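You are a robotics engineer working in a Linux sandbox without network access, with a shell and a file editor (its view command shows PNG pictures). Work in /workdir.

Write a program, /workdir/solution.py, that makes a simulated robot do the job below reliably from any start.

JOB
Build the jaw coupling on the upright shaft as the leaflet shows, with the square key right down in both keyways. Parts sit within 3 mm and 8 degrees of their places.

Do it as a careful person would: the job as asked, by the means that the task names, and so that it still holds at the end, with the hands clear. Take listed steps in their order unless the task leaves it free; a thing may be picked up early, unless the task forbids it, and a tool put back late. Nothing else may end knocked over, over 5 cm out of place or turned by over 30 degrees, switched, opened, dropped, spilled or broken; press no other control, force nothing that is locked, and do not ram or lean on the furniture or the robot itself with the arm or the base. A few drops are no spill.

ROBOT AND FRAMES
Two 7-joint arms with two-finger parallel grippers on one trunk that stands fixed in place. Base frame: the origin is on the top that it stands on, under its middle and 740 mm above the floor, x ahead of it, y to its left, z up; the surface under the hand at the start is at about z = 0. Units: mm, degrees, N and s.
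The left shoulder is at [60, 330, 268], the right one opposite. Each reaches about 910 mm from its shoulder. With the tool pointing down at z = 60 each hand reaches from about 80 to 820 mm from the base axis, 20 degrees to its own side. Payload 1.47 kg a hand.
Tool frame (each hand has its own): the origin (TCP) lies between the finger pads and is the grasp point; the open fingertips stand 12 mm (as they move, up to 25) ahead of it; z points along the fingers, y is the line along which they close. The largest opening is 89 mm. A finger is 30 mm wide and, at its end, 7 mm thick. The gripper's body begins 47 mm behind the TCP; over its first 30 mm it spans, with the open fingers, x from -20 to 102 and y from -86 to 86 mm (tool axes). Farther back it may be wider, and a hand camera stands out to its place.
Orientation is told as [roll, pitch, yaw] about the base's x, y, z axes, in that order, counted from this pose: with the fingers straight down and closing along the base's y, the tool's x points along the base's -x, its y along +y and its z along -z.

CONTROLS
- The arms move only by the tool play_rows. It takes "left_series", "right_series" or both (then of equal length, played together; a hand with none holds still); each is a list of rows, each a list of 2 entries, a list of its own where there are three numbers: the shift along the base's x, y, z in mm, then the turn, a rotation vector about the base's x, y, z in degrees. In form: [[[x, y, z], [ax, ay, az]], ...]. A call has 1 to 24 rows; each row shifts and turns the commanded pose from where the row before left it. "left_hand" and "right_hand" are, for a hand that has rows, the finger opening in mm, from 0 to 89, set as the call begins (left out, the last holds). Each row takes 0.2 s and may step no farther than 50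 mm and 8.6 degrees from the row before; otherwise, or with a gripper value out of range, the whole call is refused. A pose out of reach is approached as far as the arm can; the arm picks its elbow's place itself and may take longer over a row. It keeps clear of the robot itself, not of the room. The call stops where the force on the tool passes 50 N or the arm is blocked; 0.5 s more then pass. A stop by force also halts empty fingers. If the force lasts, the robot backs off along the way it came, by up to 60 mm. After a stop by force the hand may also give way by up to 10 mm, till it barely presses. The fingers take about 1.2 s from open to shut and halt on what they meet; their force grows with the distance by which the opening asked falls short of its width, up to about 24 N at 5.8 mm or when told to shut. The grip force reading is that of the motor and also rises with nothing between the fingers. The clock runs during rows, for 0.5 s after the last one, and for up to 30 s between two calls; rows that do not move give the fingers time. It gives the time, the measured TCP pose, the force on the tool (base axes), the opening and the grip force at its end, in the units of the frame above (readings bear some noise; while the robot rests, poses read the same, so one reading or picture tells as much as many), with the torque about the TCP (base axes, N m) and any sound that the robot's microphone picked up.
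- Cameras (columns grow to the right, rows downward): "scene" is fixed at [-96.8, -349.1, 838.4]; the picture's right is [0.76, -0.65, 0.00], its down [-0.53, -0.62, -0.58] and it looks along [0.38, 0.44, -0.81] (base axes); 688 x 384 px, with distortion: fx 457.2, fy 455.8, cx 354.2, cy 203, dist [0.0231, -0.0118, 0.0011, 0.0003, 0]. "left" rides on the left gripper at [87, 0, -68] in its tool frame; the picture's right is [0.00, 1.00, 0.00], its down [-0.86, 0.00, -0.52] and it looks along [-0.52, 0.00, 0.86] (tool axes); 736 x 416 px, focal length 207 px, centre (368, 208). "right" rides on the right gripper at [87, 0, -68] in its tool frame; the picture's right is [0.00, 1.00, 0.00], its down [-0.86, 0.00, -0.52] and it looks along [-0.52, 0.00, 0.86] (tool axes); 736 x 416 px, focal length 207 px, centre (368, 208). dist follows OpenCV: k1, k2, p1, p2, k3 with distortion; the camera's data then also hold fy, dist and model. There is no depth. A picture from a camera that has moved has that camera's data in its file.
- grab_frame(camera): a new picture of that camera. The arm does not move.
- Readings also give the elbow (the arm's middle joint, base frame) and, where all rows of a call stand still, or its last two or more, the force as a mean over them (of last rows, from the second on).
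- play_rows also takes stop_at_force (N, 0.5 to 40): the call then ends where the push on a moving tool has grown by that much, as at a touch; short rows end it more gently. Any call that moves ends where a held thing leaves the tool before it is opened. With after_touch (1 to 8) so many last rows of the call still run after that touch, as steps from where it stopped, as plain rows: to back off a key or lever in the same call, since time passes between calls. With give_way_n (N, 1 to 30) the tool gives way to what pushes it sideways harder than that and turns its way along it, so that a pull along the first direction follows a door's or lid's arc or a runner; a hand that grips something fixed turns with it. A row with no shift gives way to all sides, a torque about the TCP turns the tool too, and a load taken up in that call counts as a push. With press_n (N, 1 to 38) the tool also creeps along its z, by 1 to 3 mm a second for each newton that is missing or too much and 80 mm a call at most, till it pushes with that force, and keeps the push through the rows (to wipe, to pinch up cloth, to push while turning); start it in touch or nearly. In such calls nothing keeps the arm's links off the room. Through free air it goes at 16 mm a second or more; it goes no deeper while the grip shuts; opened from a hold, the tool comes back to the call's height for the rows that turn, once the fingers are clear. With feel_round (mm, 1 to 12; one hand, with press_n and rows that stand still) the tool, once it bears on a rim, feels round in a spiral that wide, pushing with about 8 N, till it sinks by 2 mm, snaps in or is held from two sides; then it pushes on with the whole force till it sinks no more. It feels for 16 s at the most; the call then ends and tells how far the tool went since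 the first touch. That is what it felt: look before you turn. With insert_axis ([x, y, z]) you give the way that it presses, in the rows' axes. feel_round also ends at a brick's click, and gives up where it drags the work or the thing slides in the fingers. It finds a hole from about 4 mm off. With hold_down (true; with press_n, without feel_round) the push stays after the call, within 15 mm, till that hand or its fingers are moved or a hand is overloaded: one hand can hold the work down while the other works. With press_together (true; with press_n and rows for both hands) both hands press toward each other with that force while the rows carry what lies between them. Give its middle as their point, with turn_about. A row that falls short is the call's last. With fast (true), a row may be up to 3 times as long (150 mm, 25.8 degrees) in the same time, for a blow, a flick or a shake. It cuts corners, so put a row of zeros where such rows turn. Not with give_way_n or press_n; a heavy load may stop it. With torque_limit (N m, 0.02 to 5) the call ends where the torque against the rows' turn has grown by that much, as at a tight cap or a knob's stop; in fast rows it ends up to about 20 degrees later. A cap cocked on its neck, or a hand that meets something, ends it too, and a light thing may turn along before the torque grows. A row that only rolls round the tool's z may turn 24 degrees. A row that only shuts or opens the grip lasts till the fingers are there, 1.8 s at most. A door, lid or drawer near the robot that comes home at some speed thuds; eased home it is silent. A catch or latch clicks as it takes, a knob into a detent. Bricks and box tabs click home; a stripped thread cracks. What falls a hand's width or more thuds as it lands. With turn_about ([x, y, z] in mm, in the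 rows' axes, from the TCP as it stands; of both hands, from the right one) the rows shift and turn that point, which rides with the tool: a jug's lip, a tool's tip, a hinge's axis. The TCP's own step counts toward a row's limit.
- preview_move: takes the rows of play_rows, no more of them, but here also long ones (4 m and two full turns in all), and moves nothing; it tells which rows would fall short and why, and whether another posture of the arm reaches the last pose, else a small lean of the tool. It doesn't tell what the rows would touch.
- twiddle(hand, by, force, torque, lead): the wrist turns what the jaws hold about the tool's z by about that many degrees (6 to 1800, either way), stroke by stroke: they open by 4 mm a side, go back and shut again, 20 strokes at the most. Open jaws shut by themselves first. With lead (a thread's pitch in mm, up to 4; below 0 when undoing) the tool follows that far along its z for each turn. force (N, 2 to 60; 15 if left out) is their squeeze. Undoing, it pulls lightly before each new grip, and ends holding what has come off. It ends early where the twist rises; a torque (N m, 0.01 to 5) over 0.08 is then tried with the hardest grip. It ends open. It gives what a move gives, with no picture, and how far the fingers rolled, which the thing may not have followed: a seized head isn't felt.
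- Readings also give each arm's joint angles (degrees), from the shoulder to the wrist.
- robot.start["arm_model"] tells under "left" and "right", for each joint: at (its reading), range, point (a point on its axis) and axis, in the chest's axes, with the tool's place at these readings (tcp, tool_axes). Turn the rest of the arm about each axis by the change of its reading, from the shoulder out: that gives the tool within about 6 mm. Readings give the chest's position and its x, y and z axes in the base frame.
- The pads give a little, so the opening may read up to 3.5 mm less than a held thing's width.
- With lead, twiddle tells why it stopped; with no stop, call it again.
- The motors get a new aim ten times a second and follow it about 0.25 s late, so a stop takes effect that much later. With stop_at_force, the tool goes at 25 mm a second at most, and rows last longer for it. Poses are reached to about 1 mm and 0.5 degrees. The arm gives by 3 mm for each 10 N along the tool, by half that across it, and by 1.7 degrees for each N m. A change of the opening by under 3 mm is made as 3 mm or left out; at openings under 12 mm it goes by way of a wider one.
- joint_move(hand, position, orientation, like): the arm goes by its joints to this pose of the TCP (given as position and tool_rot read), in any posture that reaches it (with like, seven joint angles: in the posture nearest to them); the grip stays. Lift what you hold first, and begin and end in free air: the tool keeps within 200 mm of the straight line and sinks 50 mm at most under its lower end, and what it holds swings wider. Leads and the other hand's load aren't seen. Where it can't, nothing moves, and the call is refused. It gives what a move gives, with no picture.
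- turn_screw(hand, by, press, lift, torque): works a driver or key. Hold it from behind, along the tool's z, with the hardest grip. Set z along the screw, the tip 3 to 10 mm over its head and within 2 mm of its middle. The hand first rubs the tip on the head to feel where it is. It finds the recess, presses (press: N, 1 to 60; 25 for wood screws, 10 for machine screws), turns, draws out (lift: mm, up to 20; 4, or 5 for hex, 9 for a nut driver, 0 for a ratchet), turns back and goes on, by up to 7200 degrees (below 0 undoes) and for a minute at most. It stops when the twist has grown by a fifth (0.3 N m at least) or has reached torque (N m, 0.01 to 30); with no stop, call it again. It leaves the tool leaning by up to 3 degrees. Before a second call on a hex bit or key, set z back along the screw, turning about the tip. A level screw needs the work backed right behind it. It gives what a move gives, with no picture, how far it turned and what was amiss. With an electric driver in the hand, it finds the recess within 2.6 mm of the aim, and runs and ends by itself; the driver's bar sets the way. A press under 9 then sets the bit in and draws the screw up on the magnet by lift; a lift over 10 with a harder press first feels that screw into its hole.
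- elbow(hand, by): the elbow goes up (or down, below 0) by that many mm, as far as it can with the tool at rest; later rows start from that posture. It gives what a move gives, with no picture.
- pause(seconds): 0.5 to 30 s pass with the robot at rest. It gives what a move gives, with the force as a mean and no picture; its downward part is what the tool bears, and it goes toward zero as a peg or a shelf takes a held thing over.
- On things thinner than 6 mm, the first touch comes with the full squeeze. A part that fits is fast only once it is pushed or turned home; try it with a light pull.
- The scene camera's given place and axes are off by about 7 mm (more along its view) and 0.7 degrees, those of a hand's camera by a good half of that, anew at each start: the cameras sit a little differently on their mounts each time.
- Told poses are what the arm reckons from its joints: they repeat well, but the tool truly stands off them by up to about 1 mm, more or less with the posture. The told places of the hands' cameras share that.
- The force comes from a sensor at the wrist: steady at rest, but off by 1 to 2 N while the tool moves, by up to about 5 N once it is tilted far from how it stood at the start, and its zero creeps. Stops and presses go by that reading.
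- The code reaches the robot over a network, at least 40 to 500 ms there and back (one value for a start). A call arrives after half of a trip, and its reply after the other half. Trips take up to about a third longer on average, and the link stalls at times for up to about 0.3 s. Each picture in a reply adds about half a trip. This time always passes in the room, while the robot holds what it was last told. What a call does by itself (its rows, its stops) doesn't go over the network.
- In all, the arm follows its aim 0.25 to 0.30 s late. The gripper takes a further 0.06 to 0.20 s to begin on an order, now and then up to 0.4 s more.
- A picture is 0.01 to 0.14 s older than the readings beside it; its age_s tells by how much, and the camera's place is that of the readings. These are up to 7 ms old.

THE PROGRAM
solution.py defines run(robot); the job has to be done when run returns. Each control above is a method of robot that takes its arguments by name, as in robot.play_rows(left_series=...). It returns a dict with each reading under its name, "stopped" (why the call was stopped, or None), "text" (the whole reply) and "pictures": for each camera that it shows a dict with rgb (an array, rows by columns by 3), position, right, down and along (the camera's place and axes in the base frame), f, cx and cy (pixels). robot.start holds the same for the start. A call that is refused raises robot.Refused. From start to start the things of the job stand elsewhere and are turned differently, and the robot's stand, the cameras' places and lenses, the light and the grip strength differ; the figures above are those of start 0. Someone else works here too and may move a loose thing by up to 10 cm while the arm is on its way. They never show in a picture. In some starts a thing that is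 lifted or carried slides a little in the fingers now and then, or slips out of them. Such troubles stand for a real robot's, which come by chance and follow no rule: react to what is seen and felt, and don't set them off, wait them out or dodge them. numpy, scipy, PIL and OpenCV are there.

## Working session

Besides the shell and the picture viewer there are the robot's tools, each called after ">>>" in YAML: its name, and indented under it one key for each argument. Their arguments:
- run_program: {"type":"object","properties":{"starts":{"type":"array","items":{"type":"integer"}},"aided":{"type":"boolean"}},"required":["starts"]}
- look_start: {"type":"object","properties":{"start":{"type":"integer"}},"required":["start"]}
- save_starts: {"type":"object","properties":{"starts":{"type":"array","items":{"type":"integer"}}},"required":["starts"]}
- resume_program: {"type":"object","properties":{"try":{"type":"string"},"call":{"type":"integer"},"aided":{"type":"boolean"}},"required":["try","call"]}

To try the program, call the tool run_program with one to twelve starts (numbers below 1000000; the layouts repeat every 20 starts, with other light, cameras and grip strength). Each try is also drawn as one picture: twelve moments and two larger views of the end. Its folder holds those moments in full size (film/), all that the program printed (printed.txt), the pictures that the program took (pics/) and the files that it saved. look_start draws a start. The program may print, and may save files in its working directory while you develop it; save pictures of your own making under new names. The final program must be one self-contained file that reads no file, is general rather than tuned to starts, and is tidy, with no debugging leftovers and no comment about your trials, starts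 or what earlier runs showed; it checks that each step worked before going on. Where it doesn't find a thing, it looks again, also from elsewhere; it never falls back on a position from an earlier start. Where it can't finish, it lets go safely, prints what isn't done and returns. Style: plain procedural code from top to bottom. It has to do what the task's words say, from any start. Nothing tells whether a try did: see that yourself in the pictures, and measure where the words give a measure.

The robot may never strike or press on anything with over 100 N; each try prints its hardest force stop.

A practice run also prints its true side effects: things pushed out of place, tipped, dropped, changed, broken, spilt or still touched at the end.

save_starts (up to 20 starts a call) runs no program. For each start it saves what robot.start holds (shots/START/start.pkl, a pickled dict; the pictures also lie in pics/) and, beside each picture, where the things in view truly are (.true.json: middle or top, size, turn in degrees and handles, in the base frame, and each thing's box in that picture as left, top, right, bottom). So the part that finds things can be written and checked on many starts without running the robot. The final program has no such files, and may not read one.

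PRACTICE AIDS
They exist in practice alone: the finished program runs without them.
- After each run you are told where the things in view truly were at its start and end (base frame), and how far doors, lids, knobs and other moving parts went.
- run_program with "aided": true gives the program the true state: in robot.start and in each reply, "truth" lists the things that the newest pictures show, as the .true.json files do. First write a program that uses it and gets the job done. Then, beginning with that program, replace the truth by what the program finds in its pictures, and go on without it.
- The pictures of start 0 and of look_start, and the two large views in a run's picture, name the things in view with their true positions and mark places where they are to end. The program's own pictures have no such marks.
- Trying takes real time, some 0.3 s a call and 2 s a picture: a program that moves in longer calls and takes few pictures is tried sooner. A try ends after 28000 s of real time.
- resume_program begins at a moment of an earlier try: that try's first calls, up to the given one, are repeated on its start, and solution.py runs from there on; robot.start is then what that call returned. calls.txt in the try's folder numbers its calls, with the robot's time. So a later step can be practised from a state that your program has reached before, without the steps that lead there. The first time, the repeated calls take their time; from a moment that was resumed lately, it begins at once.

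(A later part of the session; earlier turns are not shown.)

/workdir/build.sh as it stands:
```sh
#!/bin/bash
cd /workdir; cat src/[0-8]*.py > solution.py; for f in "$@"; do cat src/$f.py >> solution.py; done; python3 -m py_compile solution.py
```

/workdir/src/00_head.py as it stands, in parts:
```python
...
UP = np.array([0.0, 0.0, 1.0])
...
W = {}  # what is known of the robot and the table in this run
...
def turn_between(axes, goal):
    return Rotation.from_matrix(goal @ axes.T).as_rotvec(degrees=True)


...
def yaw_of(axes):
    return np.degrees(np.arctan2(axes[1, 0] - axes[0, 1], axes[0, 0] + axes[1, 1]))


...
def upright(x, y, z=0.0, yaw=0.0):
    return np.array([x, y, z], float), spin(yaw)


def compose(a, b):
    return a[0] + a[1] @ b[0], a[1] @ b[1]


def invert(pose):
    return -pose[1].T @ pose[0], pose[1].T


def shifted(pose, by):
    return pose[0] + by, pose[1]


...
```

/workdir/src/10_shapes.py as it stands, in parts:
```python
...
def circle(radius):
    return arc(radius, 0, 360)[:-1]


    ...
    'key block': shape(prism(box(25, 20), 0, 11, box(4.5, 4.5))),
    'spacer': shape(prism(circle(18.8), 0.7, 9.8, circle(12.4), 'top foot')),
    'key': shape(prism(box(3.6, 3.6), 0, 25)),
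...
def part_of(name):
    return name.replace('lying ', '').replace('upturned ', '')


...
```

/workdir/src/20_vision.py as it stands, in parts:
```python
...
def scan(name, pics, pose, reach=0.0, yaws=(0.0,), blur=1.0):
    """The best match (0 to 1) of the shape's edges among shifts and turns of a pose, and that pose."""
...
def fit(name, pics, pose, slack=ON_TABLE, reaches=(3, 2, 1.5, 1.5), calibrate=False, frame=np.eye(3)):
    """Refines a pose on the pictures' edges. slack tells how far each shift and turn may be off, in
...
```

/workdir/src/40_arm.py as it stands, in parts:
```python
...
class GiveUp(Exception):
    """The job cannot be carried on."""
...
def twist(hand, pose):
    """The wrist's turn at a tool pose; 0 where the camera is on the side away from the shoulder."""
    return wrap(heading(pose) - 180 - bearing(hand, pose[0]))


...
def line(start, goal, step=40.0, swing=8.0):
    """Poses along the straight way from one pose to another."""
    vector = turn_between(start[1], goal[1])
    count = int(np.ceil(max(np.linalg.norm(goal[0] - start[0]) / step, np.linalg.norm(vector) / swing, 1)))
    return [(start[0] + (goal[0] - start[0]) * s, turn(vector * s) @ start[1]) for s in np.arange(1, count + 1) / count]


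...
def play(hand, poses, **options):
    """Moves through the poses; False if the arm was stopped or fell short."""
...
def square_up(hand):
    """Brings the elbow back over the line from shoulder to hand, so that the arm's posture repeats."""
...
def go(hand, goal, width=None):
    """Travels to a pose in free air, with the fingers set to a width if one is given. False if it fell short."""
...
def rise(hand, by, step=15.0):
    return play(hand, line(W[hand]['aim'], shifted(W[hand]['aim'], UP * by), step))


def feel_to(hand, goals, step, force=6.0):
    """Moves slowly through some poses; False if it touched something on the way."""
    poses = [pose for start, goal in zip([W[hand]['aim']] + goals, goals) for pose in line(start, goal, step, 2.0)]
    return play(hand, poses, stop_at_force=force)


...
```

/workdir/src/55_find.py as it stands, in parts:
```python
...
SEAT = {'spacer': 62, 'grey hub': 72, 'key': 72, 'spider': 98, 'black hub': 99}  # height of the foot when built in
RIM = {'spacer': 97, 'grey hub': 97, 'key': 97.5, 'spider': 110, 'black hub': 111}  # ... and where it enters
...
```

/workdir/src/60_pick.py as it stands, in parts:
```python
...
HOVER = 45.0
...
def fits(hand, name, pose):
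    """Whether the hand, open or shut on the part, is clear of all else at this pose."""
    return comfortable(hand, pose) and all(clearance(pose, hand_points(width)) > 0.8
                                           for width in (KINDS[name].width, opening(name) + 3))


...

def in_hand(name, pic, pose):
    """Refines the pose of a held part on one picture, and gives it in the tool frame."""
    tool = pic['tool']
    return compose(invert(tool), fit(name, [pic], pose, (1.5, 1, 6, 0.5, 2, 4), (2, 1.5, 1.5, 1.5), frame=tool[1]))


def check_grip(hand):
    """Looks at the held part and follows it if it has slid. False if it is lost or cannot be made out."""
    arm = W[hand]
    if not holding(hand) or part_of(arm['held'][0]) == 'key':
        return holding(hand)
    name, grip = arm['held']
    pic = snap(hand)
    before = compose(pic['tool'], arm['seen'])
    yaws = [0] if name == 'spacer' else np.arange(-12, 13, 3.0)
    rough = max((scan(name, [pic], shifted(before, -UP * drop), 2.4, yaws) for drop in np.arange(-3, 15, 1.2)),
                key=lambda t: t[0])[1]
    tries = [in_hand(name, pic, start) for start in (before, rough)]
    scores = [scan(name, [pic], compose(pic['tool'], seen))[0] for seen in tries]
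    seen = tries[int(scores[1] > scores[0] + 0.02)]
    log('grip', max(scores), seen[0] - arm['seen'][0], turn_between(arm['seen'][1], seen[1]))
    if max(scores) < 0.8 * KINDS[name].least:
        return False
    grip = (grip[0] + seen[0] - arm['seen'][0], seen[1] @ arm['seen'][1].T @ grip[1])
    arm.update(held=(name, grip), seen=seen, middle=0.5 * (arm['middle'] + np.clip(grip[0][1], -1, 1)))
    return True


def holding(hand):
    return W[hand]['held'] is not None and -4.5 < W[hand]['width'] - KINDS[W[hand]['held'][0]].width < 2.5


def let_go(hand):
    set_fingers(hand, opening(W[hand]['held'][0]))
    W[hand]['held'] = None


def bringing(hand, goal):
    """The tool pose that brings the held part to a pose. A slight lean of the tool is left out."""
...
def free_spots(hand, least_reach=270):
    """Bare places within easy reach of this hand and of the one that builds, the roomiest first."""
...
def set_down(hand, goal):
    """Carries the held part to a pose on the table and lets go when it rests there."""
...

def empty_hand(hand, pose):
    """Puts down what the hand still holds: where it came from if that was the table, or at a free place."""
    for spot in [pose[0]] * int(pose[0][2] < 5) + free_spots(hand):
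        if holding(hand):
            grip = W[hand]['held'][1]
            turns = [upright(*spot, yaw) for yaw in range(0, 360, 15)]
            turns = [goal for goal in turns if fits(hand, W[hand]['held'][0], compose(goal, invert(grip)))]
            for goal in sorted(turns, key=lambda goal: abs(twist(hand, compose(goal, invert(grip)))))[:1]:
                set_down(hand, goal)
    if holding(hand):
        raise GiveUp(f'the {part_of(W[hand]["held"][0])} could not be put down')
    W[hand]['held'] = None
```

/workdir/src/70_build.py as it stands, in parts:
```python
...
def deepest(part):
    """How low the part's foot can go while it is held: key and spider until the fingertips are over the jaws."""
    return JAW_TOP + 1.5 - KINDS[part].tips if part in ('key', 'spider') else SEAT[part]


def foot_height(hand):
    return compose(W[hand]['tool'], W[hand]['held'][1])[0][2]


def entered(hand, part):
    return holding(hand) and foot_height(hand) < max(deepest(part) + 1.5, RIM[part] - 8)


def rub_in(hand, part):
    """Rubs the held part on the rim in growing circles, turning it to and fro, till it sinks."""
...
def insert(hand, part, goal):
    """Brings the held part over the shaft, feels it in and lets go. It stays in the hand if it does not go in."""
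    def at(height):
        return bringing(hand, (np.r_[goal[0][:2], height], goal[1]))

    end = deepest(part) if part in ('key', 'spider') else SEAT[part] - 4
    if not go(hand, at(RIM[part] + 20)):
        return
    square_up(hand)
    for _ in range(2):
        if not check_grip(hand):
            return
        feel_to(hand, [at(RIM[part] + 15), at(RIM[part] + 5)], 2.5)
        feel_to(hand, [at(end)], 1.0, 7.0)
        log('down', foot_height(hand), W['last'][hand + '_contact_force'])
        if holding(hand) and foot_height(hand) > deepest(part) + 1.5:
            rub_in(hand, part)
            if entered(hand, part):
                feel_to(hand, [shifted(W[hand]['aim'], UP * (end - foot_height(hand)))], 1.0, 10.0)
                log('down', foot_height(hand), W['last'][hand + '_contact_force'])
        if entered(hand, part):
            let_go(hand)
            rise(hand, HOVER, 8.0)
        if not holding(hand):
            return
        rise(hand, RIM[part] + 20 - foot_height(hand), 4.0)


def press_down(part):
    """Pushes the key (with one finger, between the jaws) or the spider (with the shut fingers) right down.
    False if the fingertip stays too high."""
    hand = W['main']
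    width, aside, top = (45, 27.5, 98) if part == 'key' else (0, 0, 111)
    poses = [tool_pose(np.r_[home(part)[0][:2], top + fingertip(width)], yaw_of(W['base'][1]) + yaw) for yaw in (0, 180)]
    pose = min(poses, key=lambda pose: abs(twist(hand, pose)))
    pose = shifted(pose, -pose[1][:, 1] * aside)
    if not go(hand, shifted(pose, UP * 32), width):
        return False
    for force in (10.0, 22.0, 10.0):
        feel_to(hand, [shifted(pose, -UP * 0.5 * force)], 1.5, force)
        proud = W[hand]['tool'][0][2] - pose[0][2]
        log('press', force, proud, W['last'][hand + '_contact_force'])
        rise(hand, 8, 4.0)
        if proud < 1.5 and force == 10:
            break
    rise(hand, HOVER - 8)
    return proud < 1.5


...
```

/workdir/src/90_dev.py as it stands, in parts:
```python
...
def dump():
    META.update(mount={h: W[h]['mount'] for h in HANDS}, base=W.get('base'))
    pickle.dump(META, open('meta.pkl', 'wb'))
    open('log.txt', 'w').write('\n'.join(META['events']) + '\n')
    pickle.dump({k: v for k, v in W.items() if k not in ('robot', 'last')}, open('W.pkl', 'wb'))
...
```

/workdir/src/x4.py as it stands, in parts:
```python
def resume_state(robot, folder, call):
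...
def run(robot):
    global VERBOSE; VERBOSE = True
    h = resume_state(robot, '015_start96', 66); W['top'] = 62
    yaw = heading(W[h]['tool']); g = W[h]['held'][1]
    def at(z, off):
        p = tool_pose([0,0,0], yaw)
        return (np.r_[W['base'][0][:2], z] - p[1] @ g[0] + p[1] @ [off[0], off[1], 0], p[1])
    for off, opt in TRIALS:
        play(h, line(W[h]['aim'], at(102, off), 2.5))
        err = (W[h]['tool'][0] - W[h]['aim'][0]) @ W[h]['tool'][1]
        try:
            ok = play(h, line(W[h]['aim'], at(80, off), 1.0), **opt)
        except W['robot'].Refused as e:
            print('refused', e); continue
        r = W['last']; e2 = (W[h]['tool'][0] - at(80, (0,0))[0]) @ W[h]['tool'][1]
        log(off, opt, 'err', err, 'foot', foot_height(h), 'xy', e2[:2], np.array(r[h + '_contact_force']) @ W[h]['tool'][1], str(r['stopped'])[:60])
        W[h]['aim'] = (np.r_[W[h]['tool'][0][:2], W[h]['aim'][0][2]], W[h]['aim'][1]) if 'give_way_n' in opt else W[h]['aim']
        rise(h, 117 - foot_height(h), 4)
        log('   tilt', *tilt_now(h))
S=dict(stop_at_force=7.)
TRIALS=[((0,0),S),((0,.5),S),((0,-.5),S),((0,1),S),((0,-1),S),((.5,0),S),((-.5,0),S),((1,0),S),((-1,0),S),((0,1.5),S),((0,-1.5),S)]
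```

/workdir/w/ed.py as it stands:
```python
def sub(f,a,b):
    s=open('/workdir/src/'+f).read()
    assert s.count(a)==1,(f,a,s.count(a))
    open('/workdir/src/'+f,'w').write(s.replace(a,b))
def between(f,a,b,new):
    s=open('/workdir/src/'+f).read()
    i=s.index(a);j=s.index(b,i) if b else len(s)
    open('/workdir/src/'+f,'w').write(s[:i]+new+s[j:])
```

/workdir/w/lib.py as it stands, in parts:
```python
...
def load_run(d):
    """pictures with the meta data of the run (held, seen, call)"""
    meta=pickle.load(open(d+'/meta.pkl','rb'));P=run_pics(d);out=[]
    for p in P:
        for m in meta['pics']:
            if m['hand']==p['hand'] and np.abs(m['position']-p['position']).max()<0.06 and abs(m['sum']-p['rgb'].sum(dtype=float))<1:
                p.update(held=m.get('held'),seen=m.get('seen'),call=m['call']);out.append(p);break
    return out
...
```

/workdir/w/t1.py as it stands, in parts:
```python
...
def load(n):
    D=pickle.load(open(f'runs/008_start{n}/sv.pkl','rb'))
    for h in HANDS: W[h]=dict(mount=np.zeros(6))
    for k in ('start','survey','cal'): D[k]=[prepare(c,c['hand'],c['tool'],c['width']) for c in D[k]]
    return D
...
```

```bash
cd /workdir && python3 - <<'E'
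exec(open('/workdir/w/ed.py').read())
sub('x4.py',"resume_state(robot, '015_start96', 66)","resume_state(robot, '015_start83', 162)")
between('x4.py','TRIALS=[(',None,"""G=dict(give_way_n=2.)
TRIALS=[((0,0),S),((0,0),S),((0,0),dict(stop_at_force=15.)),((.7,0),S),((-.7,0),S),((0,.7),S),((0,-.7),S),((0,0),G),((1.5,0),G),((-1.5,0),G),((0,1.5),dict(G,**S))]
""")
sub('x4.py',"        play(h, line(W[h]['aim'], at(102, off), 2.5))\n","        W[h]['aim']=W[h]['tool']; play(h, line(W[h]['aim'], at(102, off), 2.5))\n")
sub('x4.py',"str(r['stopped'])[:60])","str(r['stopped'])[10:200], 'lean', turn_between(at(80,off)[1], W[h]['tool'][1]))")
E
./build.sh 90_dev x4
```

```text
(no output)
```

>>> resume_program:
  try: "015_start83"
  call: 162

```text
start 83: the program ran to its end; ended at 339 s after 45 calls; force stops 0; side effects: jc spacer is still touched; picture: runs/017_start83/film.png
truly, at the start (base frame, mm): brass spacer middle [98.0, -42.0, 5.0], turned 164.0 degrees; grey jaw hub middle [183.0, 270.0, 19.0], turned 69.0 degrees; square key middle [393.0, 183.0, 13.0], turned -24.0 degrees; red spider middle [397.0, -21.0, 7.0], turned 56.0 degrees; black jaw hub middle [211.0, -257.0, 19.0], turned 105.0 degrees; key block middle [355.0, 100.0, 6.0], turned -90.0 degrees; leaflet middle [581.0, -21.0, 133.0], turned -97.0 degrees
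truly, at the end (base frame, mm): brass spacer middle [286.0, -51.0, 126.0], turned 16.0 degrees; grey jaw hub middle [183.0, 270.0, 19.0], turned 69.0 degrees; square key middle [393.0, 183.0, 13.0], turned -24.0 degrees; red spider middle [397.0, -21.0, 7.0], turned 56.0 degrees; black jaw hub middle [211.0, -257.0, 19.0], turned 105.0 degrees; key block middle [355.0, 100.0, 6.0], turned -90.0 degrees; leaflet middle [581.0, -21.0, 133.0], turned -97.0 degrees
3 (0,0) {'stop_at_force': 7.0} err (0.3,0.1,0.4) foot 88.6 xy (-0.6,0) (1.3,-0.3,1.5)  row 16 (right hand): the force on the tool changed by as much as was asked; the commanded pose now lies on the row's line, as far along as the tool got lean (0.1,0.1,0)
5    tilt -7.8 (-0.2,0.2,-0.8)
7 (0,0) {'stop_at_force': 7.0} err (0,-0.3,-0.6) foot 89.0 xy (-0.7,-0.4) (0.6,0.9,-0.4)  row 16 (right hand): the force on the tool changed by as much as was asked; the commanded pose now lies on the row's line, as far along as the tool got lean (0,0,0)
9    tilt -8.5 (-0.1,0.4,-1.0)
11 (0,0) {'stop_at_force': 15.0} err (-0.2,-0.1,0.1) foot 80.2 xy (-0.5,0.2) (-1.5,-1.5,-0.7)  lean (0,0.1,0.1)
13    tilt -4.0 (-0.6,0.1,-0.5)
15 (0.7,0) {'stop_at_force': 7.0} err (-0.3,0.1,0.4) foot 93.4 xy (0.7,-0.2) (0.3,0,0.6)  row 12 (right hand): the force on the tool changed by as much as was asked; the commanded pose now lies on the row's line, as far along as the tool got lean (0,0,0)
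17    tilt -7.7 (-0.5,0.1,-1.1)
19 (-0.7,0) {'stop_at_force': 7.0} err (0.3,-0.2,0.2) foot 80.4 xy (-0.6,-0.4) (0.6,0,-0.4)  lean (0.1,0.1,0)
21    tilt -4.8 (-1.1,0.3,-0.6)
23 (0,0.7) {'stop_at_force': 7.0} err (0.2,-0.6,0) foot 80.5 xy (-0.3,0.1) (-2.0,-2.0,-1.5)  lean (0,0.1,0.1)
25    tilt -4.6 (-0.7,0,-0.5)
27 (0,-0.7) {'stop_at_force': 7.0} err (0.4,-0.6,0.8) foot 79.4 xy (-0.6,-0.4) (-1.4,2.2,-1.0)  lean (-0.1,0.1,0)
29    tilt -4.6 (-1.2,0.2,-0.7)
31 (0,0) {'give_way_n': 2.0} err (-1.2,0.4,-0.1) foot 80.2 xy (-0.4,-0.2) (1.0,0,0.7)  lean (0,0,0)
33    tilt -4.7 (-0.8,0.2,-0.5)
35 (1.5,0) {'give_way_n': 2.0} err (-0.6,-0.1,0.3) foot 81.5 xy (0.3,-0.3) (3.7,1.1,-1.0)  lean (0.5,-0.4,0)
37    tilt -5.7 (-1.7,0.2,-2.7)
39 (-1.5,0) {'give_way_n': 2.0} err (-0.9,-0.3,0.3) foot 80.1 xy (0.4,-0.4) (1.3,0.1,0.6)  lean (0.1,-0.1,0)
41    tilt 3.0 (-1.2,-0.1,-2.8)
43 (0,1.5) {'give_way_n': 2.0, 'stop_at_force': 7.0} err (0.5,0,-0.1) foot 91.8 xy (0.2,0.2) (1.3,-2.2,1.3)  row 14 (right hand): the force on the tool changed by as much as was asked; the commanded pose now lies on the row's line, as far along as the tool got lean (0.2,0.2,-0.1)
45    tilt 2.4 (-1.4,0.3,-2.6)
```

```bash
cd /workdir && cat > w/g5.py <<'E'
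exec(open('w/lib.py').read())
import collections
cache='w/g5.pkl'
if not os.path.exists(cache):
    items=[]
    for d in sorted(glob.glob('runs/01[35]_start*')):
        P=load_run(d)
        for i,p in enumerate(P):
            if p['tag'][0]=='close_on' and P[i-4]['tag'][0]=='look_at' and P[i-4]['hand']==p['hand'] and p['tool'][1][2,2]<-0.99 and p['tool'][0][2]<70:
                nxt=[q for q in P[i+1:i+2] if q['held']]
                if nxt: items.append((d,nxt[0]['held'][0],compose(p['tool'],nxt[0]['seen']),W[p['hand']]['mount'].copy(),P[i-4:i]))
    pickle.dump(items,open(cache,'wb'))
items=pickle.load(open(cache,'rb'))
exec(sys.argv[1] if len(sys.argv)>1 else '')
res=collections.defaultdict(list)
for d,name,pose,mount,pics in items:
    W[pics[0]['hand']]['mount']=mount
    pose=upright(*pose[0][:2],0,yaw_of(pose[1]))
    f=[fit(name,[p],pose) for p in pics]
    al=fit(name,pics,pose)
    # offsets from the overhead fit, in each picture's tool frame
    res[name].append(np.r_[[((g[0]-f[0][0])@p['tool'][1])[:2] for g,p in zip(f[1:]+[al],pics[1:]+pics[-1:])]].ravel())
for name,r in res.items():
    r=np.array(r);print(name,len(r),'\n mean',r.mean(0).round(2),'\n sd  ',r.std(0).round(2))
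E
python3 w/g5.py
```

```text
spacer 14 
 mean [-0.42  0.07 -0.44  0.15 -0.91  0.19 -0.34  0.11] 
 sd   [0.25 0.17 0.22 0.33 0.23 0.3  0.21 0.21]
grey hub 13 
 mean [ 0.11  0.1  -0.15  0.14 -0.48  0.2  -0.2   0.12] 
 sd   [0.24 0.26 0.37 0.25 0.34 0.3  0.29 0.22]
spider 10 
 mean [ 0.07  0.04 -0.03  0.05 -0.23  0.06 -0.03  0.06] 
 sd   [0.18 0.26 0.25 0.21 0.29 0.26 0.12 0.11]
black hub 7 
 mean [-0.33  0.03 -0.12 -0.03 -0.67  0.03 -0.19 -0.06] 
 sd   [0.22 0.51 0.39 0.3  0.53 0.42 0.35 0.29]
```

```bash
cd /workdir && for p in "1.2,10.4" "0.7,10.6" "1.5,10.0" "1.4,10.6"; do echo $p; python3 w/g5.py "SHAPES['spacer']=shape(prism(circle(18.8), $p, circle(12.4), 'top foot'));items=[i for i in items if i[1]=='spacer']"; done
```

```text
1.2,10.4
spacer 14 
 mean [-0.07  0.06 -0.05  0.15 -0.34  0.18 -0.05  0.1 ] 
 sd   [0.25 0.21 0.22 0.35 0.23 0.33 0.14 0.2 ]
0.7,10.6
spacer 14 
 mean [-0.03  0.06 -0.    0.15 -0.32  0.19 -0.01  0.09] 
 sd   [0.24 0.19 0.23 0.34 0.24 0.37 0.13 0.18]
1.5,10.0
spacer 14 
 mean [-0.15  0.05 -0.15  0.15 -0.46  0.2  -0.14  0.1 ] 
 sd   [0.26 0.19 0.27 0.34 0.27 0.29 0.17 0.2 ]
1.4,10.6
spacer 14 
 mean [ 0.07  0.06  0.1   0.15 -0.13  0.18  0.06  0.11] 
 sd   [0.26 0.23 0.21 0.37 0.23 0.35 0.14 0.22]
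```

```bash
cd /workdir && python3 - <<'E'
exec(open('/workdir/w/ed.py').read())
sub('10_shapes.py',"circle(18.8), 0.7, 9.8,","circle(18.8), 1.2, 10.6,")
between('60_pick.py','def in_hand','def check_grip','''def in_hand(name, pic, pose):
    """Refines the pose of a held part on one picture, and gives it in the tool frame. It can only have slid
    down, turned between the pads or gone along with them."""
    tool = pic['tool']
    slack = (0.01, 1, 6, 0.01, 0.01, 4)
    return compose(invert(tool), fit(name, [pic], pose, slack, (2, 1.5, 1.5, 1.5), frame=tool[1]))


''')
between('60_pick.py',"    rough = max((scan(name, [pic], shifted(before, -UP * drop)","    seen = tries[int(","""    across = pic['tool'][1][:, 1]
    rough = max((scan(name, [pic], shifted(before, across * aside - UP * drop), 0, yaws)
                 for drop in np.arange(-3, 15, 1.0) for aside in (-1, 0, 1)), key=lambda t: t[0])[1]
    tries = [in_hand(name, pic, start) for start in (before, rough)]
    scores = [scan(name, [pic], compose(pic['tool'], seen))[0] for seen in tries]
""")
between('60_pick.py','def empty_hand',None,'''def empty_hand(hand, pose):
    """Puts down what the hand still holds: where it came from if that was the table, or at a free place."""
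    for spot in [pose[0]] * int(pose[0][2] < 5) + free_spots(hand):
        if holding(hand):
            goals = [upright(*spot, yaw) for yaw in range(0, 360, 15)]
            goals = [goal for goal in goals if fits(hand, W[hand]['held'][0], shifted(bringing(hand, goal), UP * 4))]
            if goals:
                set_down(hand, min(goals, key=lambda goal: abs(twist(hand, bringing(hand, goal)))))
    if holding(hand):
        raise GiveUp(f'the {part_of(W[hand]["held"][0])} could not be put down')
    W[hand]['held'] = None


''')
between('70_build.py',"    end = deepest(part) if part in","def press_down",'''    end, force = (deepest(part), 7.0) if part in ('key', 'spider') else (SEAT[part] - 4, 14.0)
    if not go(hand, at(RIM[part] + 20)):
        return
    square_up(hand)
    if not check_grip(hand):
        return
    for over in (12, 6, 2):
        W[hand]['aim'] = W[hand]['tool']  # each step makes up for what the arm missed in the one before
        feel_to(hand, [at(RIM[part] + over)], 2.0)
    log('over', (W[hand]['tool'][0] - W[hand]['aim'][0]) @ W[hand]['tool'][1])
    feel_to(hand, [at(end)], 1.0, force)
    log('down', foot_height(hand), W['last'][hand + '_contact_force'], (compose(W[hand]['tool'], W[hand]['held'][1])[0] - goal[0]) @ W[hand]['tool'][1][:, :2])
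    if holding(hand) and foot_height(hand) > deepest(part) + 1.5:
        rub_in(hand, part)
        if entered(hand, part):
            feel_to(hand, [shifted(W[hand]['aim'], UP * (end - foot_height(hand)))], 1.0, force)
            log('down', foot_height(hand), W['last'][hand + '_contact_force'])
    if entered(hand, part):
        let_go(hand)
    rise(hand, HOVER, 6.0)


''')
E
./build.sh 90_dev; cat > w/g6.py <<'E'
exec(open('w/lib.py').read())
def log(*a,**k): print(d[5:],p['call'],p['held'][0],*[np.round(x,2) if not isinstance(x,str) else x for x in a])
for d in sorted(glob.glob('runs/01[35]_start*')):
    P=load_run(d)
    for i,p in enumerate(P):
        if p['tag'][0]=='check_grip' and p['held'] and 'key' not in p['held'][0] and P[i-1]['tag'][0]=='close_on':
            h=p['hand'];q=P[i-1];name=p['held'][0]
            g=compose(q['tool'],p['seen']);after=fit(name,[q],upright(*g[0][:2],0 if g[0][2]<20 else 72,yaw_of(g[1])))
            W[h].update(held=p['held'],seen=in_hand(name,q,after),width=p['width'],middle=0);snap=lambda h:p
            check_grip(h)
E
time python3 w/g6.py
```

```text
013_start81 68 spacer grip 0.64 [0.   0.33 0.26] [-0.   -0.    0.68]
013_start81 96 spacer grip 0.6 [-0.   -0.18 -0.59] [-0.   -0.   -0.19]
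013_start81 132 grey hub grip 0.37 [ 0.   -0.23  0.2 ] [ 1.55 -0.    4.95]
013_start81 161 grey hub grip 0.45 [ 0.    0.02 -0.59] [-0.   -0.   -0.11]
013_start81 238 spider grip 0.47 [-0.   -0.43 -0.11] [-0.   -0.    0.15]
013_start81 279 black hub grip 0.6 [0.   0.04 0.03] [ 0.   -0.    0.08]
013_start83 110 spacer grip 0.62 [-0.    0.41  0.47] [-0.  -0.  -0.1]
013_start83 176 grey hub grip 0.44 [1.57 0.45 5.88] [-0.   -0.   -0.46]
013_start83 204 grey hub grip 0.52 [-0.    0.38 -0.54] [0.   0.   0.17]
013_start85 68 spacer grip 0.58 [-0.   -0.23 -0.18] [ 0.   -0.   -0.27]
013_start85 108 grey hub grip 0.48 [ 0.   -0.71  0.04] [-0. -0.  0.]
013_start85 213 spider grip 0.44 [-0.   -0.67  0.11] [-0.   -0.   -0.05]
013_start85 254 black hub grip 0.56 [ 0.    0.25 -0.11] [ 0.   -0.    0.04]
013_start86 70 spacer grip 0.55 [-0.   -0.15 -0.12] [0.   0.   0.62]
013_start86 97 spacer grip 0.04 [-0.    0.43  0.19] [-0.    0.    0.62]
013_start86 125 spacer grip 0.57 [ 0.   -0.32  0.52] [-0.   -0.    0.16]
013_start86 158 grey hub grip 0.43 [ 0.   -0.77  0.7 ] [ 0.   -0.   -0.02]
013_start86 188 grey hub grip 0.43 [0.   0.27 0.61] [ 0.   -0.    0.26]
013_start86 218 grey hub grip 0.37 [ 0.   -0.81 -0.05] [-0.   -0.   -0.49]
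013_start86 291 spider grip 0.61 [ 0.   -0.39 -0.06] [-0.   -0.    0.18]
013_start86 333 black hub grip 0.55 [ 0.   -0.32  0.7 ] [-0.   -0.    1.53]
013_start87 69 spacer grip 0.57 [ 0.   -0.22 -0.09] [-0.   -0.   -0.42]
013_start87 110 grey hub grip 0.42 [-0.   -0.09 -0.08] [0.   0.   0.31]
013_start87 187 spider grip 0.62 [0.   0.66 5.67] [ 0.    0.   -0.39]
013_start89 66 spacer grip 0.54 [-0.   -0.23  0.25] [ 0.   -0.    0.18]
013_start89 101 grey hub grip 0.51 [ 0.   -0.19  0.57] [-0.   -0.    0.31]
013_start89 175 spider grip 0.56 [-0.   -0.22  0.02] [0.   0.   0.07]
013_start89 224 black hub grip 0.55 [0.   0.17 0.15] [ 0.   -0.    0.43]
013_start89 260 black hub grip 0.6 [-0.    0.57  0.38] [ 0.   -0.   -0.17]
013_start90 110 spacer grip 0.6 [-0.    0.1  -0.16] [ 0.   -0.   -0.18]
013_start90 145 grey hub grip 0.46 [-0.   -0.87 -0.44] [-0.   -0.   -0.35]
013_start90 219 spider grip 0.6 [-0.   -0.33  0.46] [0.   0.   0.14]
013_start90 259 black hub grip 0.59 [-0.   -1.34  0.07] [-0.  0. -1.]
013_start91 69 spacer grip 0.55 [-0.   -0.45 -0.23] [-0.   -0.   -0.31]
013_start91 128 grey hub grip 0.45 [ 0.    0.85 -0.3 ] [-0.   -0.   -0.04]
013_start91 204 grey hub grip 0.52 [ 0.    0.41 -0.2 ] [ 0.   -0.   -0.01]
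013_start91 282 spider grip 0.61 [ 0.   -0.51  2.83] [ 0.   -0.   -0.08]
015_start83 162 spacer grip 0.6 [ 0.   -0.2  -0.01] [-0.   -0.   -0.35]
015_start83 314 grey hub grip 0.42 [ 0.   -0.47  0.36] [-0.   -0.    0.13]
015_start83 389 spider grip 0.59 [-0.    0.04 -0.57] [-0.    0.    0.14]
015_start83 536 black hub grip 0.61 [-0.   -0.14  0.21] [ 0.   -0.    0.46]
015_start87 68 spacer grip 0.54 [-0.   -0.12  0.42] [-0.   -0.    0.12]
015_start96 66 spacer grip 0.6 [-0.    0.03  0.19] [-0.    0.   -0.32]
015_start96 128 grey hub grip 0.43 [ 0.   -0.19  0.31] [ 0.   -0.   -0.23]
015_start96 201 spider grip 0.59 [ 0.   -0.16  0.07] [-0.   -0.    0.14]
015_start96 270 black hub grip 0.58 [ 0.   -0.19  0.09] [ 0.   -0.    0.31]
015_start97 65 spacer grip 0.55 [-0.    0.23  0.03] [-0.   -0.    0.53]
015_start97 144 spacer grip 0.55 [-0.   0.3  0.4] [-0.   -0.    0.31]
015_start97 181 grey hub grip 0.42 [-0.    0.18  8.46] [-0.   -0.   -0.66]
015_start97 209 grey hub grip 0.49 [-0.   -0.17 -0.21] [-0.   -0.    0.14]
015_start97 309 spider grip 0.61 [ 0.   -0.56  0.35] [-0.   -0.    0.43]
015_start97 349 black hub grip 0.58 [ 0.    0.19 -0.42] [ 0.   -0.    0.03]
real	0m33.054s
user	0m31.786s
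sys	0m1.278s
```

```bash
cd /workdir && cat > w/sum.sh <<'E'
#!/bin/bash
# compact summary of a batch's logs
for d in runs/$1_start*; do echo "== ${d#runs/}"; grep -v " again \| keyway \| shaft \| press 10" $d/log.txt | awk '
/ over /{ov=$3; next} / grip /{g=$4" "$5; next} / find /{ if ($(NF-2)<0.42) print "  " $0; next} / took /{ if ($(NF-2)!=0 || $0 ~ /lying|upturned/) print "  " $0; t=$4; next}
/ down /{printf "  %s %s grip %s over %s down %s %s %s\n", $1, t, g, ov, $3, $4, $5; g="";ov=""; next} / seated True/{next} {print "  " $0}' | cut -c1-130; done
E
chmod +x w/sum.sh
```

```text
(no output)
```

>>> run_program:
  starts: [87,97,100,101,102,103,104,105]

```text
start 87: the program ran to its end; ended at 475 s after 319 calls; force stops 0; side effects: none; picture: runs/018_start87/film.png
truly, at the start (base frame, mm): brass spacer middle [127.0, -26.0, 5.0], turned -2.0 degrees; grey jaw hub middle [314.0, 104.0, 19.0], turned -23.0 degrees; square key middle [153.0, -85.0, 13.0], turned 67.0 degrees; red spider middle [256.0, -490.0, 7.0], turned -55.0 degrees; black jaw hub middle [79.0, -201.0, 19.0], turned 136.0 degrees; leaflet middle [489.0, -187.0, 133.0], turned -78.0 degrees; key block middle [305.0, -50.0, 6.0], turned -90.0 degrees
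truly, at the end (base frame, mm): grey jaw hub middle [235.0, -200.0, 91.0], turned -90.0 degrees; red spider middle [235.0, -199.0, 105.0], turned 30.0 degrees; black jaw hub middle [235.0, -199.0, 118.0], turned -90.0 degrees; leaflet middle [489.0, -187.0, 133.0], turned -78.0 degrees
103 !! play_rows stopped in row 3 (right hand): the held  () (315,104,41) -> (314,103,74)
247 !! play_rows stopped in row 11 (right hand): the held () (78,-204,85) -> (194,-46,70)
The coupling is built.

start 97: the program ran to its end; ended at 250 s after 172 calls; force stops 0; side effects: none; picture: runs/018_start97/film.png
truly, at the start (base frame, mm): brass spacer middle [265.0, 153.0, 5.0], turned 8.0 degrees; grey jaw hub middle [145.0, 88.0, 19.0], turned 56.0 degrees; square key middle [254.0, 12.0, 4.0], turned 102.0 degrees; red spider middle [449.0, -180.0, 7.0], turned -80.0 degrees; black jaw hub middle [321.0, -134.0, 19.0], turned -35.0 degrees; key block middle [405.0, 150.0, 6.0], turned -90.0 degrees; leaflet middle [706.0, 50.0, 133.0], turned -94.0 degrees
truly, at the end (base frame, mm): brass spacer middle [335.0, 0.0, 67.0], turned -17.0 degrees; grey jaw hub middle [335.0, 0.0, 91.0], turned -90.0 degrees; square key middle [254.0, 12.0, 4.0], turned 102.0 degrees; red spider middle [449.0, -180.0, 7.0], turned -80.0 degrees; black jaw hub middle [321.0, -134.0, 19.0], turned -35.0 degrees; key block middle [405.0, 150.0, 6.0], turned -90.0 degrees
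99 !! play_rows stopped in row 3 (right hand): the held  () (144,88,41) -> (145,87,74)
120 !! play_rows stopped in row 3 (right hand): the held  () (151,92,41) -> (151,92,74)
Not done, as neither hand can take the key where it is. Still to be built in: key, spider, black hub.

start 100: the program ran to its end; ended at 380 s after 250 calls; force stops 0; side effects: none; picture: runs/018_start100/film.png
truly, at the start (base frame, mm): brass spacer middle [454.0, 42.0, 5.0], turned 77.0 degrees; grey jaw hub middle [283.0, 237.0, 19.0], turned 49.0 degrees; square key middle [456.0, 163.0, 13.0], turned 145.0 degrees; red spider middle [231.0, -211.0, 7.0], turned -164.0 degrees; black jaw hub middle [213.0, -101.0, 19.0], turned -114.0 degrees; key block middle [405.0, 250.0, 6.0], turned -90.0 degrees; leaflet middle [656.0, 44.0, 133.0], turned -95.0 degrees
truly, at the end (base frame, mm): grey jaw hub middle [335.0, 100.0, 91.0], turned -90.0 degrees; red spider middle [335.0, 99.0, 105.0], turned -150.0 degrees; black jaw hub middle [336.0, 99.0, 118.0], turned -90.0 degrees; key block middle [405.0, 250.0, 6.0], turned -90.0 degrees
The coupling is built.

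start 101: the program ran to its end; ended at 540 s after 353 calls; force stops 0; side effects: none; picture: runs/018_start101/film.png
truly, at the start (base frame, mm): brass spacer middle [180.0, -374.0, 5.0], turned -7.0 degrees; grey jaw hub middle [135.0, -192.0, 19.0], turned -79.0 degrees; square key middle [235.0, -135.0, 13.0], turned 77.0 degrees; red spider middle [301.0, -395.0, 7.0], turned 140.0 degrees; black jaw hub middle [384.0, -581.0, 19.0], turned 82.0 degrees; key block middle [355.0, -100.0, 6.0], turned -90.0 degrees; leaflet middle [624.0, -336.0, 133.0], turned -91.0 degrees
truly, at the end (base frame, mm): brass spacer middle [285.0, -250.0, 67.0], turned 81.0 degrees; grey jaw hub middle [201.0, -196.0, 28.0], turned -89.0 degrees; square key middle [235.0, -135.0, 13.0], turned 77.0 degrees; red spider middle [301.0, -395.0, 7.0], turned 140.0 degrees; black jaw hub middle [384.0, -581.0, 19.0], turned 82.0 degrees; leaflet middle [624.0, -336.0, 133.0], turned -91.0 degrees
163 !! play_rows stopped in row 7 (right hand): the held  () (57,-174,77) -> (176,-187,81)
219 !! play_rows stopped in row 9 (right hand): the held  () (109,-182,78) -> (247,-199,120)
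Not done, as the grey hub was not found. Still to be built in: grey hub, key, spider, black hub.

start 102: the program ran to its end; ended at 332 s after 244 calls; force stops 0; side effects: none; picture: runs/018_start102/film.png
truly, at the start (base frame, mm): brass spacer middle [328.0, 75.0, 5.0], turned 146.0 degrees; grey jaw hub middle [345.0, 226.0, 19.0], turned 67.0 degrees; square key middle [252.0, -13.0, 13.0], turned -145.0 degrees; red spider middle [438.0, -186.0, 7.0], turned -123.0 degrees; black jaw hub middle [343.0, -270.0, 19.0], turned 74.0 degrees; key block middle [405.0, 50.0, 6.0], turned -90.0 degrees; leaflet middle [621.0, -128.0, 133.0], turned -87.0 degrees
truly, at the end (base frame, mm): brass spacer middle [335.0, -100.0, 67.0], turned 145.0 degrees; grey jaw hub middle [335.0, -100.0, 91.0], turned -89.0 degrees; square key middle [323.0, -100.0, 85.0], turned -180.0 degrees; red spider middle [335.0, -100.0, 105.0], turned -89.0 degrees; black jaw hub middle [335.0, -99.0, 118.0], turned -88.0 degrees
The coupling is built.

start 103: the program ran to its end; ended at 592 s after 408 calls; force stops 0; side effects: none; picture: runs/018_start103/film.png
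truly, at the start (base frame, mm): brass spacer middle [98.0, -42.0, 5.0], turned 164.0 degrees; grey jaw hub middle [183.0, 270.0, 19.0], turned 69.0 degrees; square key middle [393.0, 183.0, 13.0], turned -24.0 degrees; red spider middle [397.0, -21.0, 7.0], turned 56.0 degrees; black jaw hub middle [211.0, -257.0, 19.0], turned 105.0 degrees; leaflet middle [581.0, -21.0, 133.0], turned -97.0 degrees; key block middle [355.0, 100.0, 6.0], turned -90.0 degrees
truly, at the end (base frame, mm): brass spacer middle [285.0, -50.0, 67.0], turned 105.0 degrees; grey jaw hub middle [285.0, -50.0, 91.0], turned -89.0 degrees; red spider middle [285.0, -50.0, 105.0], turned 90.0 degrees; black jaw hub middle [285.0, -49.0, 118.0], turned -89.0 degrees
The coupling is built.

start 104: the program ran to its end; ended at 803 s after 470 calls; force stops 0; side effects: none; picture: runs/018_start104/film.png
truly, at the start (base frame, mm): brass spacer middle [285.0, 122.0, 5.0], turned -95.0 degrees; grey jaw hub middle [211.0, 143.0, 19.0], turned -5.0 degrees; square key middle [492.0, 219.0, 13.0], turned 176.0 degrees; red spider middle [179.0, -152.0, 7.0], turned 102.0 degrees; black jaw hub middle [470.0, -233.0, 19.0], turned -60.0 degrees; key block middle [405.0, 150.0, 6.0], turned -90.0 degrees; leaflet middle [637.0, 57.0, 133.0], turned -96.0 degrees
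truly, at the end (base frame, mm): brass spacer middle [335.0, 0.0, 67.0], turned -106.0 degrees; grey jaw hub middle [335.0, 0.0, 91.0], turned -88.0 degrees; red spider middle [335.0, 0.0, 105.0], turned 153.0 degrees; black jaw hub middle [335.0, 0.0, 118.0], turned -86.0 degrees; key block middle [405.0, 150.0, 6.0], turned -90.0 degrees
65 !! play_rows stopped in row 4 (left hand): the held t () (285,123,26) -> (285,123,37)
353 !! play_rows stopped in row 9 (left hand): the held t () (470,-231,82) -> (390,-94,110)
402 !! play_rows stopped in row 6 (left hand): the held t () (419,-144,82) -> (382,-80,132)
The coupling is built.

start 105: the program ran to its end; ended at 394 s after 267 calls; force stops 0; side effects: none; picture: runs/018_start105/film.png
truly, at the start (base frame, mm): brass spacer middle [247.0, 16.0, 5.0], turned 4.0 degrees; grey jaw hub middle [434.0, -205.0, 19.0], turned 46.0 degrees; square key middle [476.0, -46.0, 13.0], turned 33.0 degrees; red spider middle [266.0, -403.0, 7.0], turned 171.0 degrees; black jaw hub middle [409.0, -474.0, 19.0], turned -55.0 degrees; key block middle [355.0, -100.0, 6.0], turned -90.0 degrees; leaflet middle [635.0, -190.0, 133.0], turned -83.0 degrees
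truly, at the end (base frame, mm): brass spacer middle [285.0, -250.0, 67.0], turned -32.0 degrees; grey jaw hub middle [285.0, -250.0, 91.0], turned -90.0 degrees; red spider middle [286.0, -250.0, 105.0], turned -150.0 degrees; black jaw hub middle [286.0, -250.0, 118.0], turned -90.0 degrees
The coupling is built.
```

```bash
cd /workdir && w/sum.sh 018
```

```text
== 018_start100
  75 spacer grip (0,-0.3,-0.8) (0,0,0.1) over (-0.1,0.6,-0.7) down 62.8 (-1.7,4.5,10) (0.1,0)
  114 grey grip (0,-0.5,-0.6) (0,0,-0.1) over (-0.4,0.1,0.3) down 72.8 (-7.2,-1.4,6.4) (0.8,-0.1)
  150 key grip  over (-0.6,0.1,-0.6) down 93.9 (0.2,0,0) (0.1,-0.3)
  196 spider grip (0,-0.2,0) (0,0,0.1) over (0.6,-0.3,-1.0) down 107.8 (-1.5,0.4,2.8) (0.2,-0.6)
  239 black grip (0,0.1,0.3) (0,0,0) over (0.6,-0.4,-0.2) down 98.5 (-3.3,1.6,4.9) (0.6,-0.4)
== 018_start101
  62 took r spacer -15 37.7 (9.0,0.6,27)
  68 set spacer (0.2,-0.3,0.4)
  98 spacer grip (0,-0.3,1.7) (0,0,-0.1) over (-0.7,0,-0.8) down 62.2 (-2.8,0.2,9.4) (0.3,-0.1)
  116 find upturned grey hub 0.09 (126,-207) 143.6
  160 took r grey hub -15 58.0 (8.0,1.4,31)
  163 !! play_rows stopped in row 7 (right hand): the held  () (57,-174,77) -> (176,-187,81)
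  170 find lying grey hub 0.09 (50,-163) 90.1
  199 find lying grey hub 0.22 (383,-577) 114.8
  216 took r grey hub -15 58.0 (10,0.3,31)
  219 !! play_rows stopped in row 9 (right hand): the held  () (109,-182,78) -> (247,-199,120)
  227 find black hub 0.06 (99,-186) -40.2
  256 find lying grey hub 0.21 (383,-576) 111.5
  270 find lying grey hub 0.22 (361,-93) 0.74
  344 find upturned grey hub 0.25 (199,-195) 179.9
  351 find lying grey hub 0.20 (361,-93) -0.15
== 018_start102
  73 spacer grip (0,-0.2,-0.4) (0,0,0) over (0,0.1,-0.7) down 62.2 (-3.9,-3.3,11) (-0.1,0)
  111 grey grip (0,-0.1,-0.2) (0,0,0.3) over (-0.2,-0.3,-0.5) down 72.0 (-3.2,-2.9,4.8) (-0.2,0.1)
  145 key grip  over (0.3,0.7,0) down 95.5 (-1.2,-0.6,3.4) (0.2,0.1)
  146 rub 0.60 90.6 (-0.4,0,0.7) None
  147 key grip  over  down 93.7 (0.1,0,0.6) 
  188 spider grip (0,-0.3,0.2) (0,0,0.2) over (-0.8,0.9,0.3) down 107.9 (-1.1,0.7,3.8) (0.2,0.4)
  232 black grip (0,-0.1,0.7) (0,0,0.1) over (0.2,0.1,-0.2) down 98.2 (-2.1,-2.1,4.7) (0.1,0.6)
== 018_start103
  77 spacer grip (0,-0.5,0.2) (0,0,-0.2) over (-0.2,0.7,0.4) down 61.7 (-2.4,-2.6,8.1) (0.2,-0.2)
  95 find grey hub 0.13 (172,272) -155.1
  206 took l grey hub -15 58.0 (14,-1.8,30)
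  212 set grey hub (0,0,0)
  246 grey grip (0,-0.7,0.4) (0,0,0) over (-0.2,0.6,1.0) down 71.6 (-1.7,-2.2,5.0) (0,-0.4)
  280 key grip  over (-0.5,0.5,-0.3) down 95.4 (-2.3,-0.7,4.5) (0.1,0.1)
  323 spider grip (0,0.2,0.2) (0,0,0.1) over (0.5,0,-0.5) down 107.1 (0.1,-0.2,0.2) (0.1,-0.1)
  357 took r black hub -15 58.0 (12,-0.2,39)
  362 set black hub (0.4,0.3,-0.2)
  396 black grip (0,0.2,-0.3) (0,0,0.2) over (0,-0.1,0.2) down 99.1 (-2.7,-3.4,7.6) (0.4,0.1)
== 018_start104
  65 !! play_rows stopped in row 4 (left hand): the held t () (285,123,26) -> (285,123,37)
  94 spacer grip (0,0,0.6) (0,0,0) over (0.5,-0.2,0.2) down 61.4 (-2.8,3.1,6.8) (0.2,0)
  111 find lying grey hub 0.03 (222,145) 166.0
  124 find lying grey hub 0.02 (278,109) 17.0
  175 grey grip (0,0.9,-0.4) (0,0,0) over (0.9,0.3,-0.8) down 72.1 (-0.4,0.7,-2.8) (0.6,0)
  184 seated False (-0.6,0.2) 4.1
  204 grey grip (0,0.1,-0.1) (0,0,0.2) over (0.6,0.2,-0.4) down 77.4 (-1.3,-0.3,-1.8) (-0.3,0)
  205 grey grip  over  down 77.4 (-1.0,0.6,-2.2) 
  214 seated False (0.1,0.8) 1.6
  234 grey grip (0,0.1,0.3) (0,0,0.2) over (-0.5,-0.9,0) down 71.8 (-2.5,2.5,3.7) (-0.1,0)
  250 find lying key 0.21 (367,61) -0.49
  274 key grip  over (-0.2,0.2,-0.1) down 94.8 (1.3,-0.1,0.3) (-0.3,-0.2)
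  318 spider grip (0,-0.2,0.6) (0,0,0.3) over (-0.5,-0.6,-0.1) down 107.2 (-0.2,-0.5,1.1) (0.3,0.1)
  353 !! play_rows stopped in row 9 (left hand): the held t () (470,-231,82) -> (390,-94,110)
  360 find lying black hub 0.04 (458,-226) 171.6
  402 !! play_rows stopped in row 6 (left hand): the held t () (419,-144,82) -> (382,-80,132)
  409 find lying black hub 0.11 (410,-133) 172.6
  458 black grip (0,0.1,-0.2) (0,0,3.7) over (-0.1,-0.1,0.2) down 101.7 (-1.4,0.4,-2.6) (0.1,0.2)
  459 black grip  over  down 101.6 (-3.5,3.5,8.5) 
== 018_start105
  73 spacer grip (0,0,-0.8) (0,0,-0.1) over (0.2,-0.2,0.5) down 62.8 (-0.1,0.4,0.2) (0.3,0.1)
  111 grey grip (0,-1.0,0.3) (0,0,-0.4) over (-0.1,-0.2,-0.4) down 71.9 (-4.2,-1.2,4.7) (0.2,-0.5)
  162 key grip  over (0.1,-0.2,0.9) down 96.0 (-2.5,-0.1,4.9) (0.1,0.1)
  163 rub 0.60 95.5 (-3.5,-0.5,7.4) None
  164 rub 0.60 86.0 (-2.2,0.4,5.3) None
  165 key grip  over  down 91.5 (-0.7,0.8,-0.2) 
  210 spider grip (0,0,0) (0,0,0.1) over (-0.3,-0.1,0.1) down 107.9 (0.7,1.2,1.7) (0.1,-0.3)
  254 black grip (0,-0.3,-0.4) (0,0,-1.3) over (0.4,-0.4,0.1) down 99.3 (-2.5,0.1,4.7) (0.7,-0.4)
== 018_start87
  73 spacer grip (0,0.1,0) (0,0,-0.4) over (0,0.1,-0.1) down 61.8 (-5.1,-3.7,11) (0.3,0)
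  103 !! play_rows stopped in row 3 (right hand): the held  () (315,104,41) -> (314,103,74)
  131 grey grip (0,0.1,2.6) (0,0,1.4) over (0.3,-0.3,0.5) down 71.9 (-0.6,-0.8,-3.1) (-0.1,0.2)
  167 key grip  over (-0.2,0.4,0.5) down 93.9 (0,0.2,-0.1) (0.1,0.4)
  210 spider grip (0,0.5,0.5) (0,0,0) over (0.1,-0.2,-0.4) down 107.0 (0.1,0.3,0.1) (-0.1,-0.2)
  244 took r black hub -15 58.0 (12,0,39)
  247 !! play_rows stopped in row 11 (right hand): the held () (78,-204,85) -> (194,-46,70)
  255 find upturned black hub 0.10 (73,-209) 154.4
  306 black grip (0,-0.1,3.7) (0,0,1.9) over (0.3,-0.1,-0.2) down 98.7 (-2.0,-1.3,4.2) (0.2,1.1)
== 018_start97
  70 spacer grip (0,0.3,0.5) (0,0,0.3) over (0.2,0.1,-0.2) down 63.0 (-2.3,-3.3,9.9) (1.4,0.3)
  99 !! play_rows stopped in row 3 (right hand): the held  () (144,88,41) -> (145,87,74)
  120 !! play_rows stopped in row 3 (right hand): the held  () (151,92,41) -> (151,92,74)
  150 grey grip (0,0,-0.8) (0,0,0.3) over (-0.4,-0.3,-0.3) down 72.9 (-1.8,-3.0,6.5) (0.2,-0.1)
```

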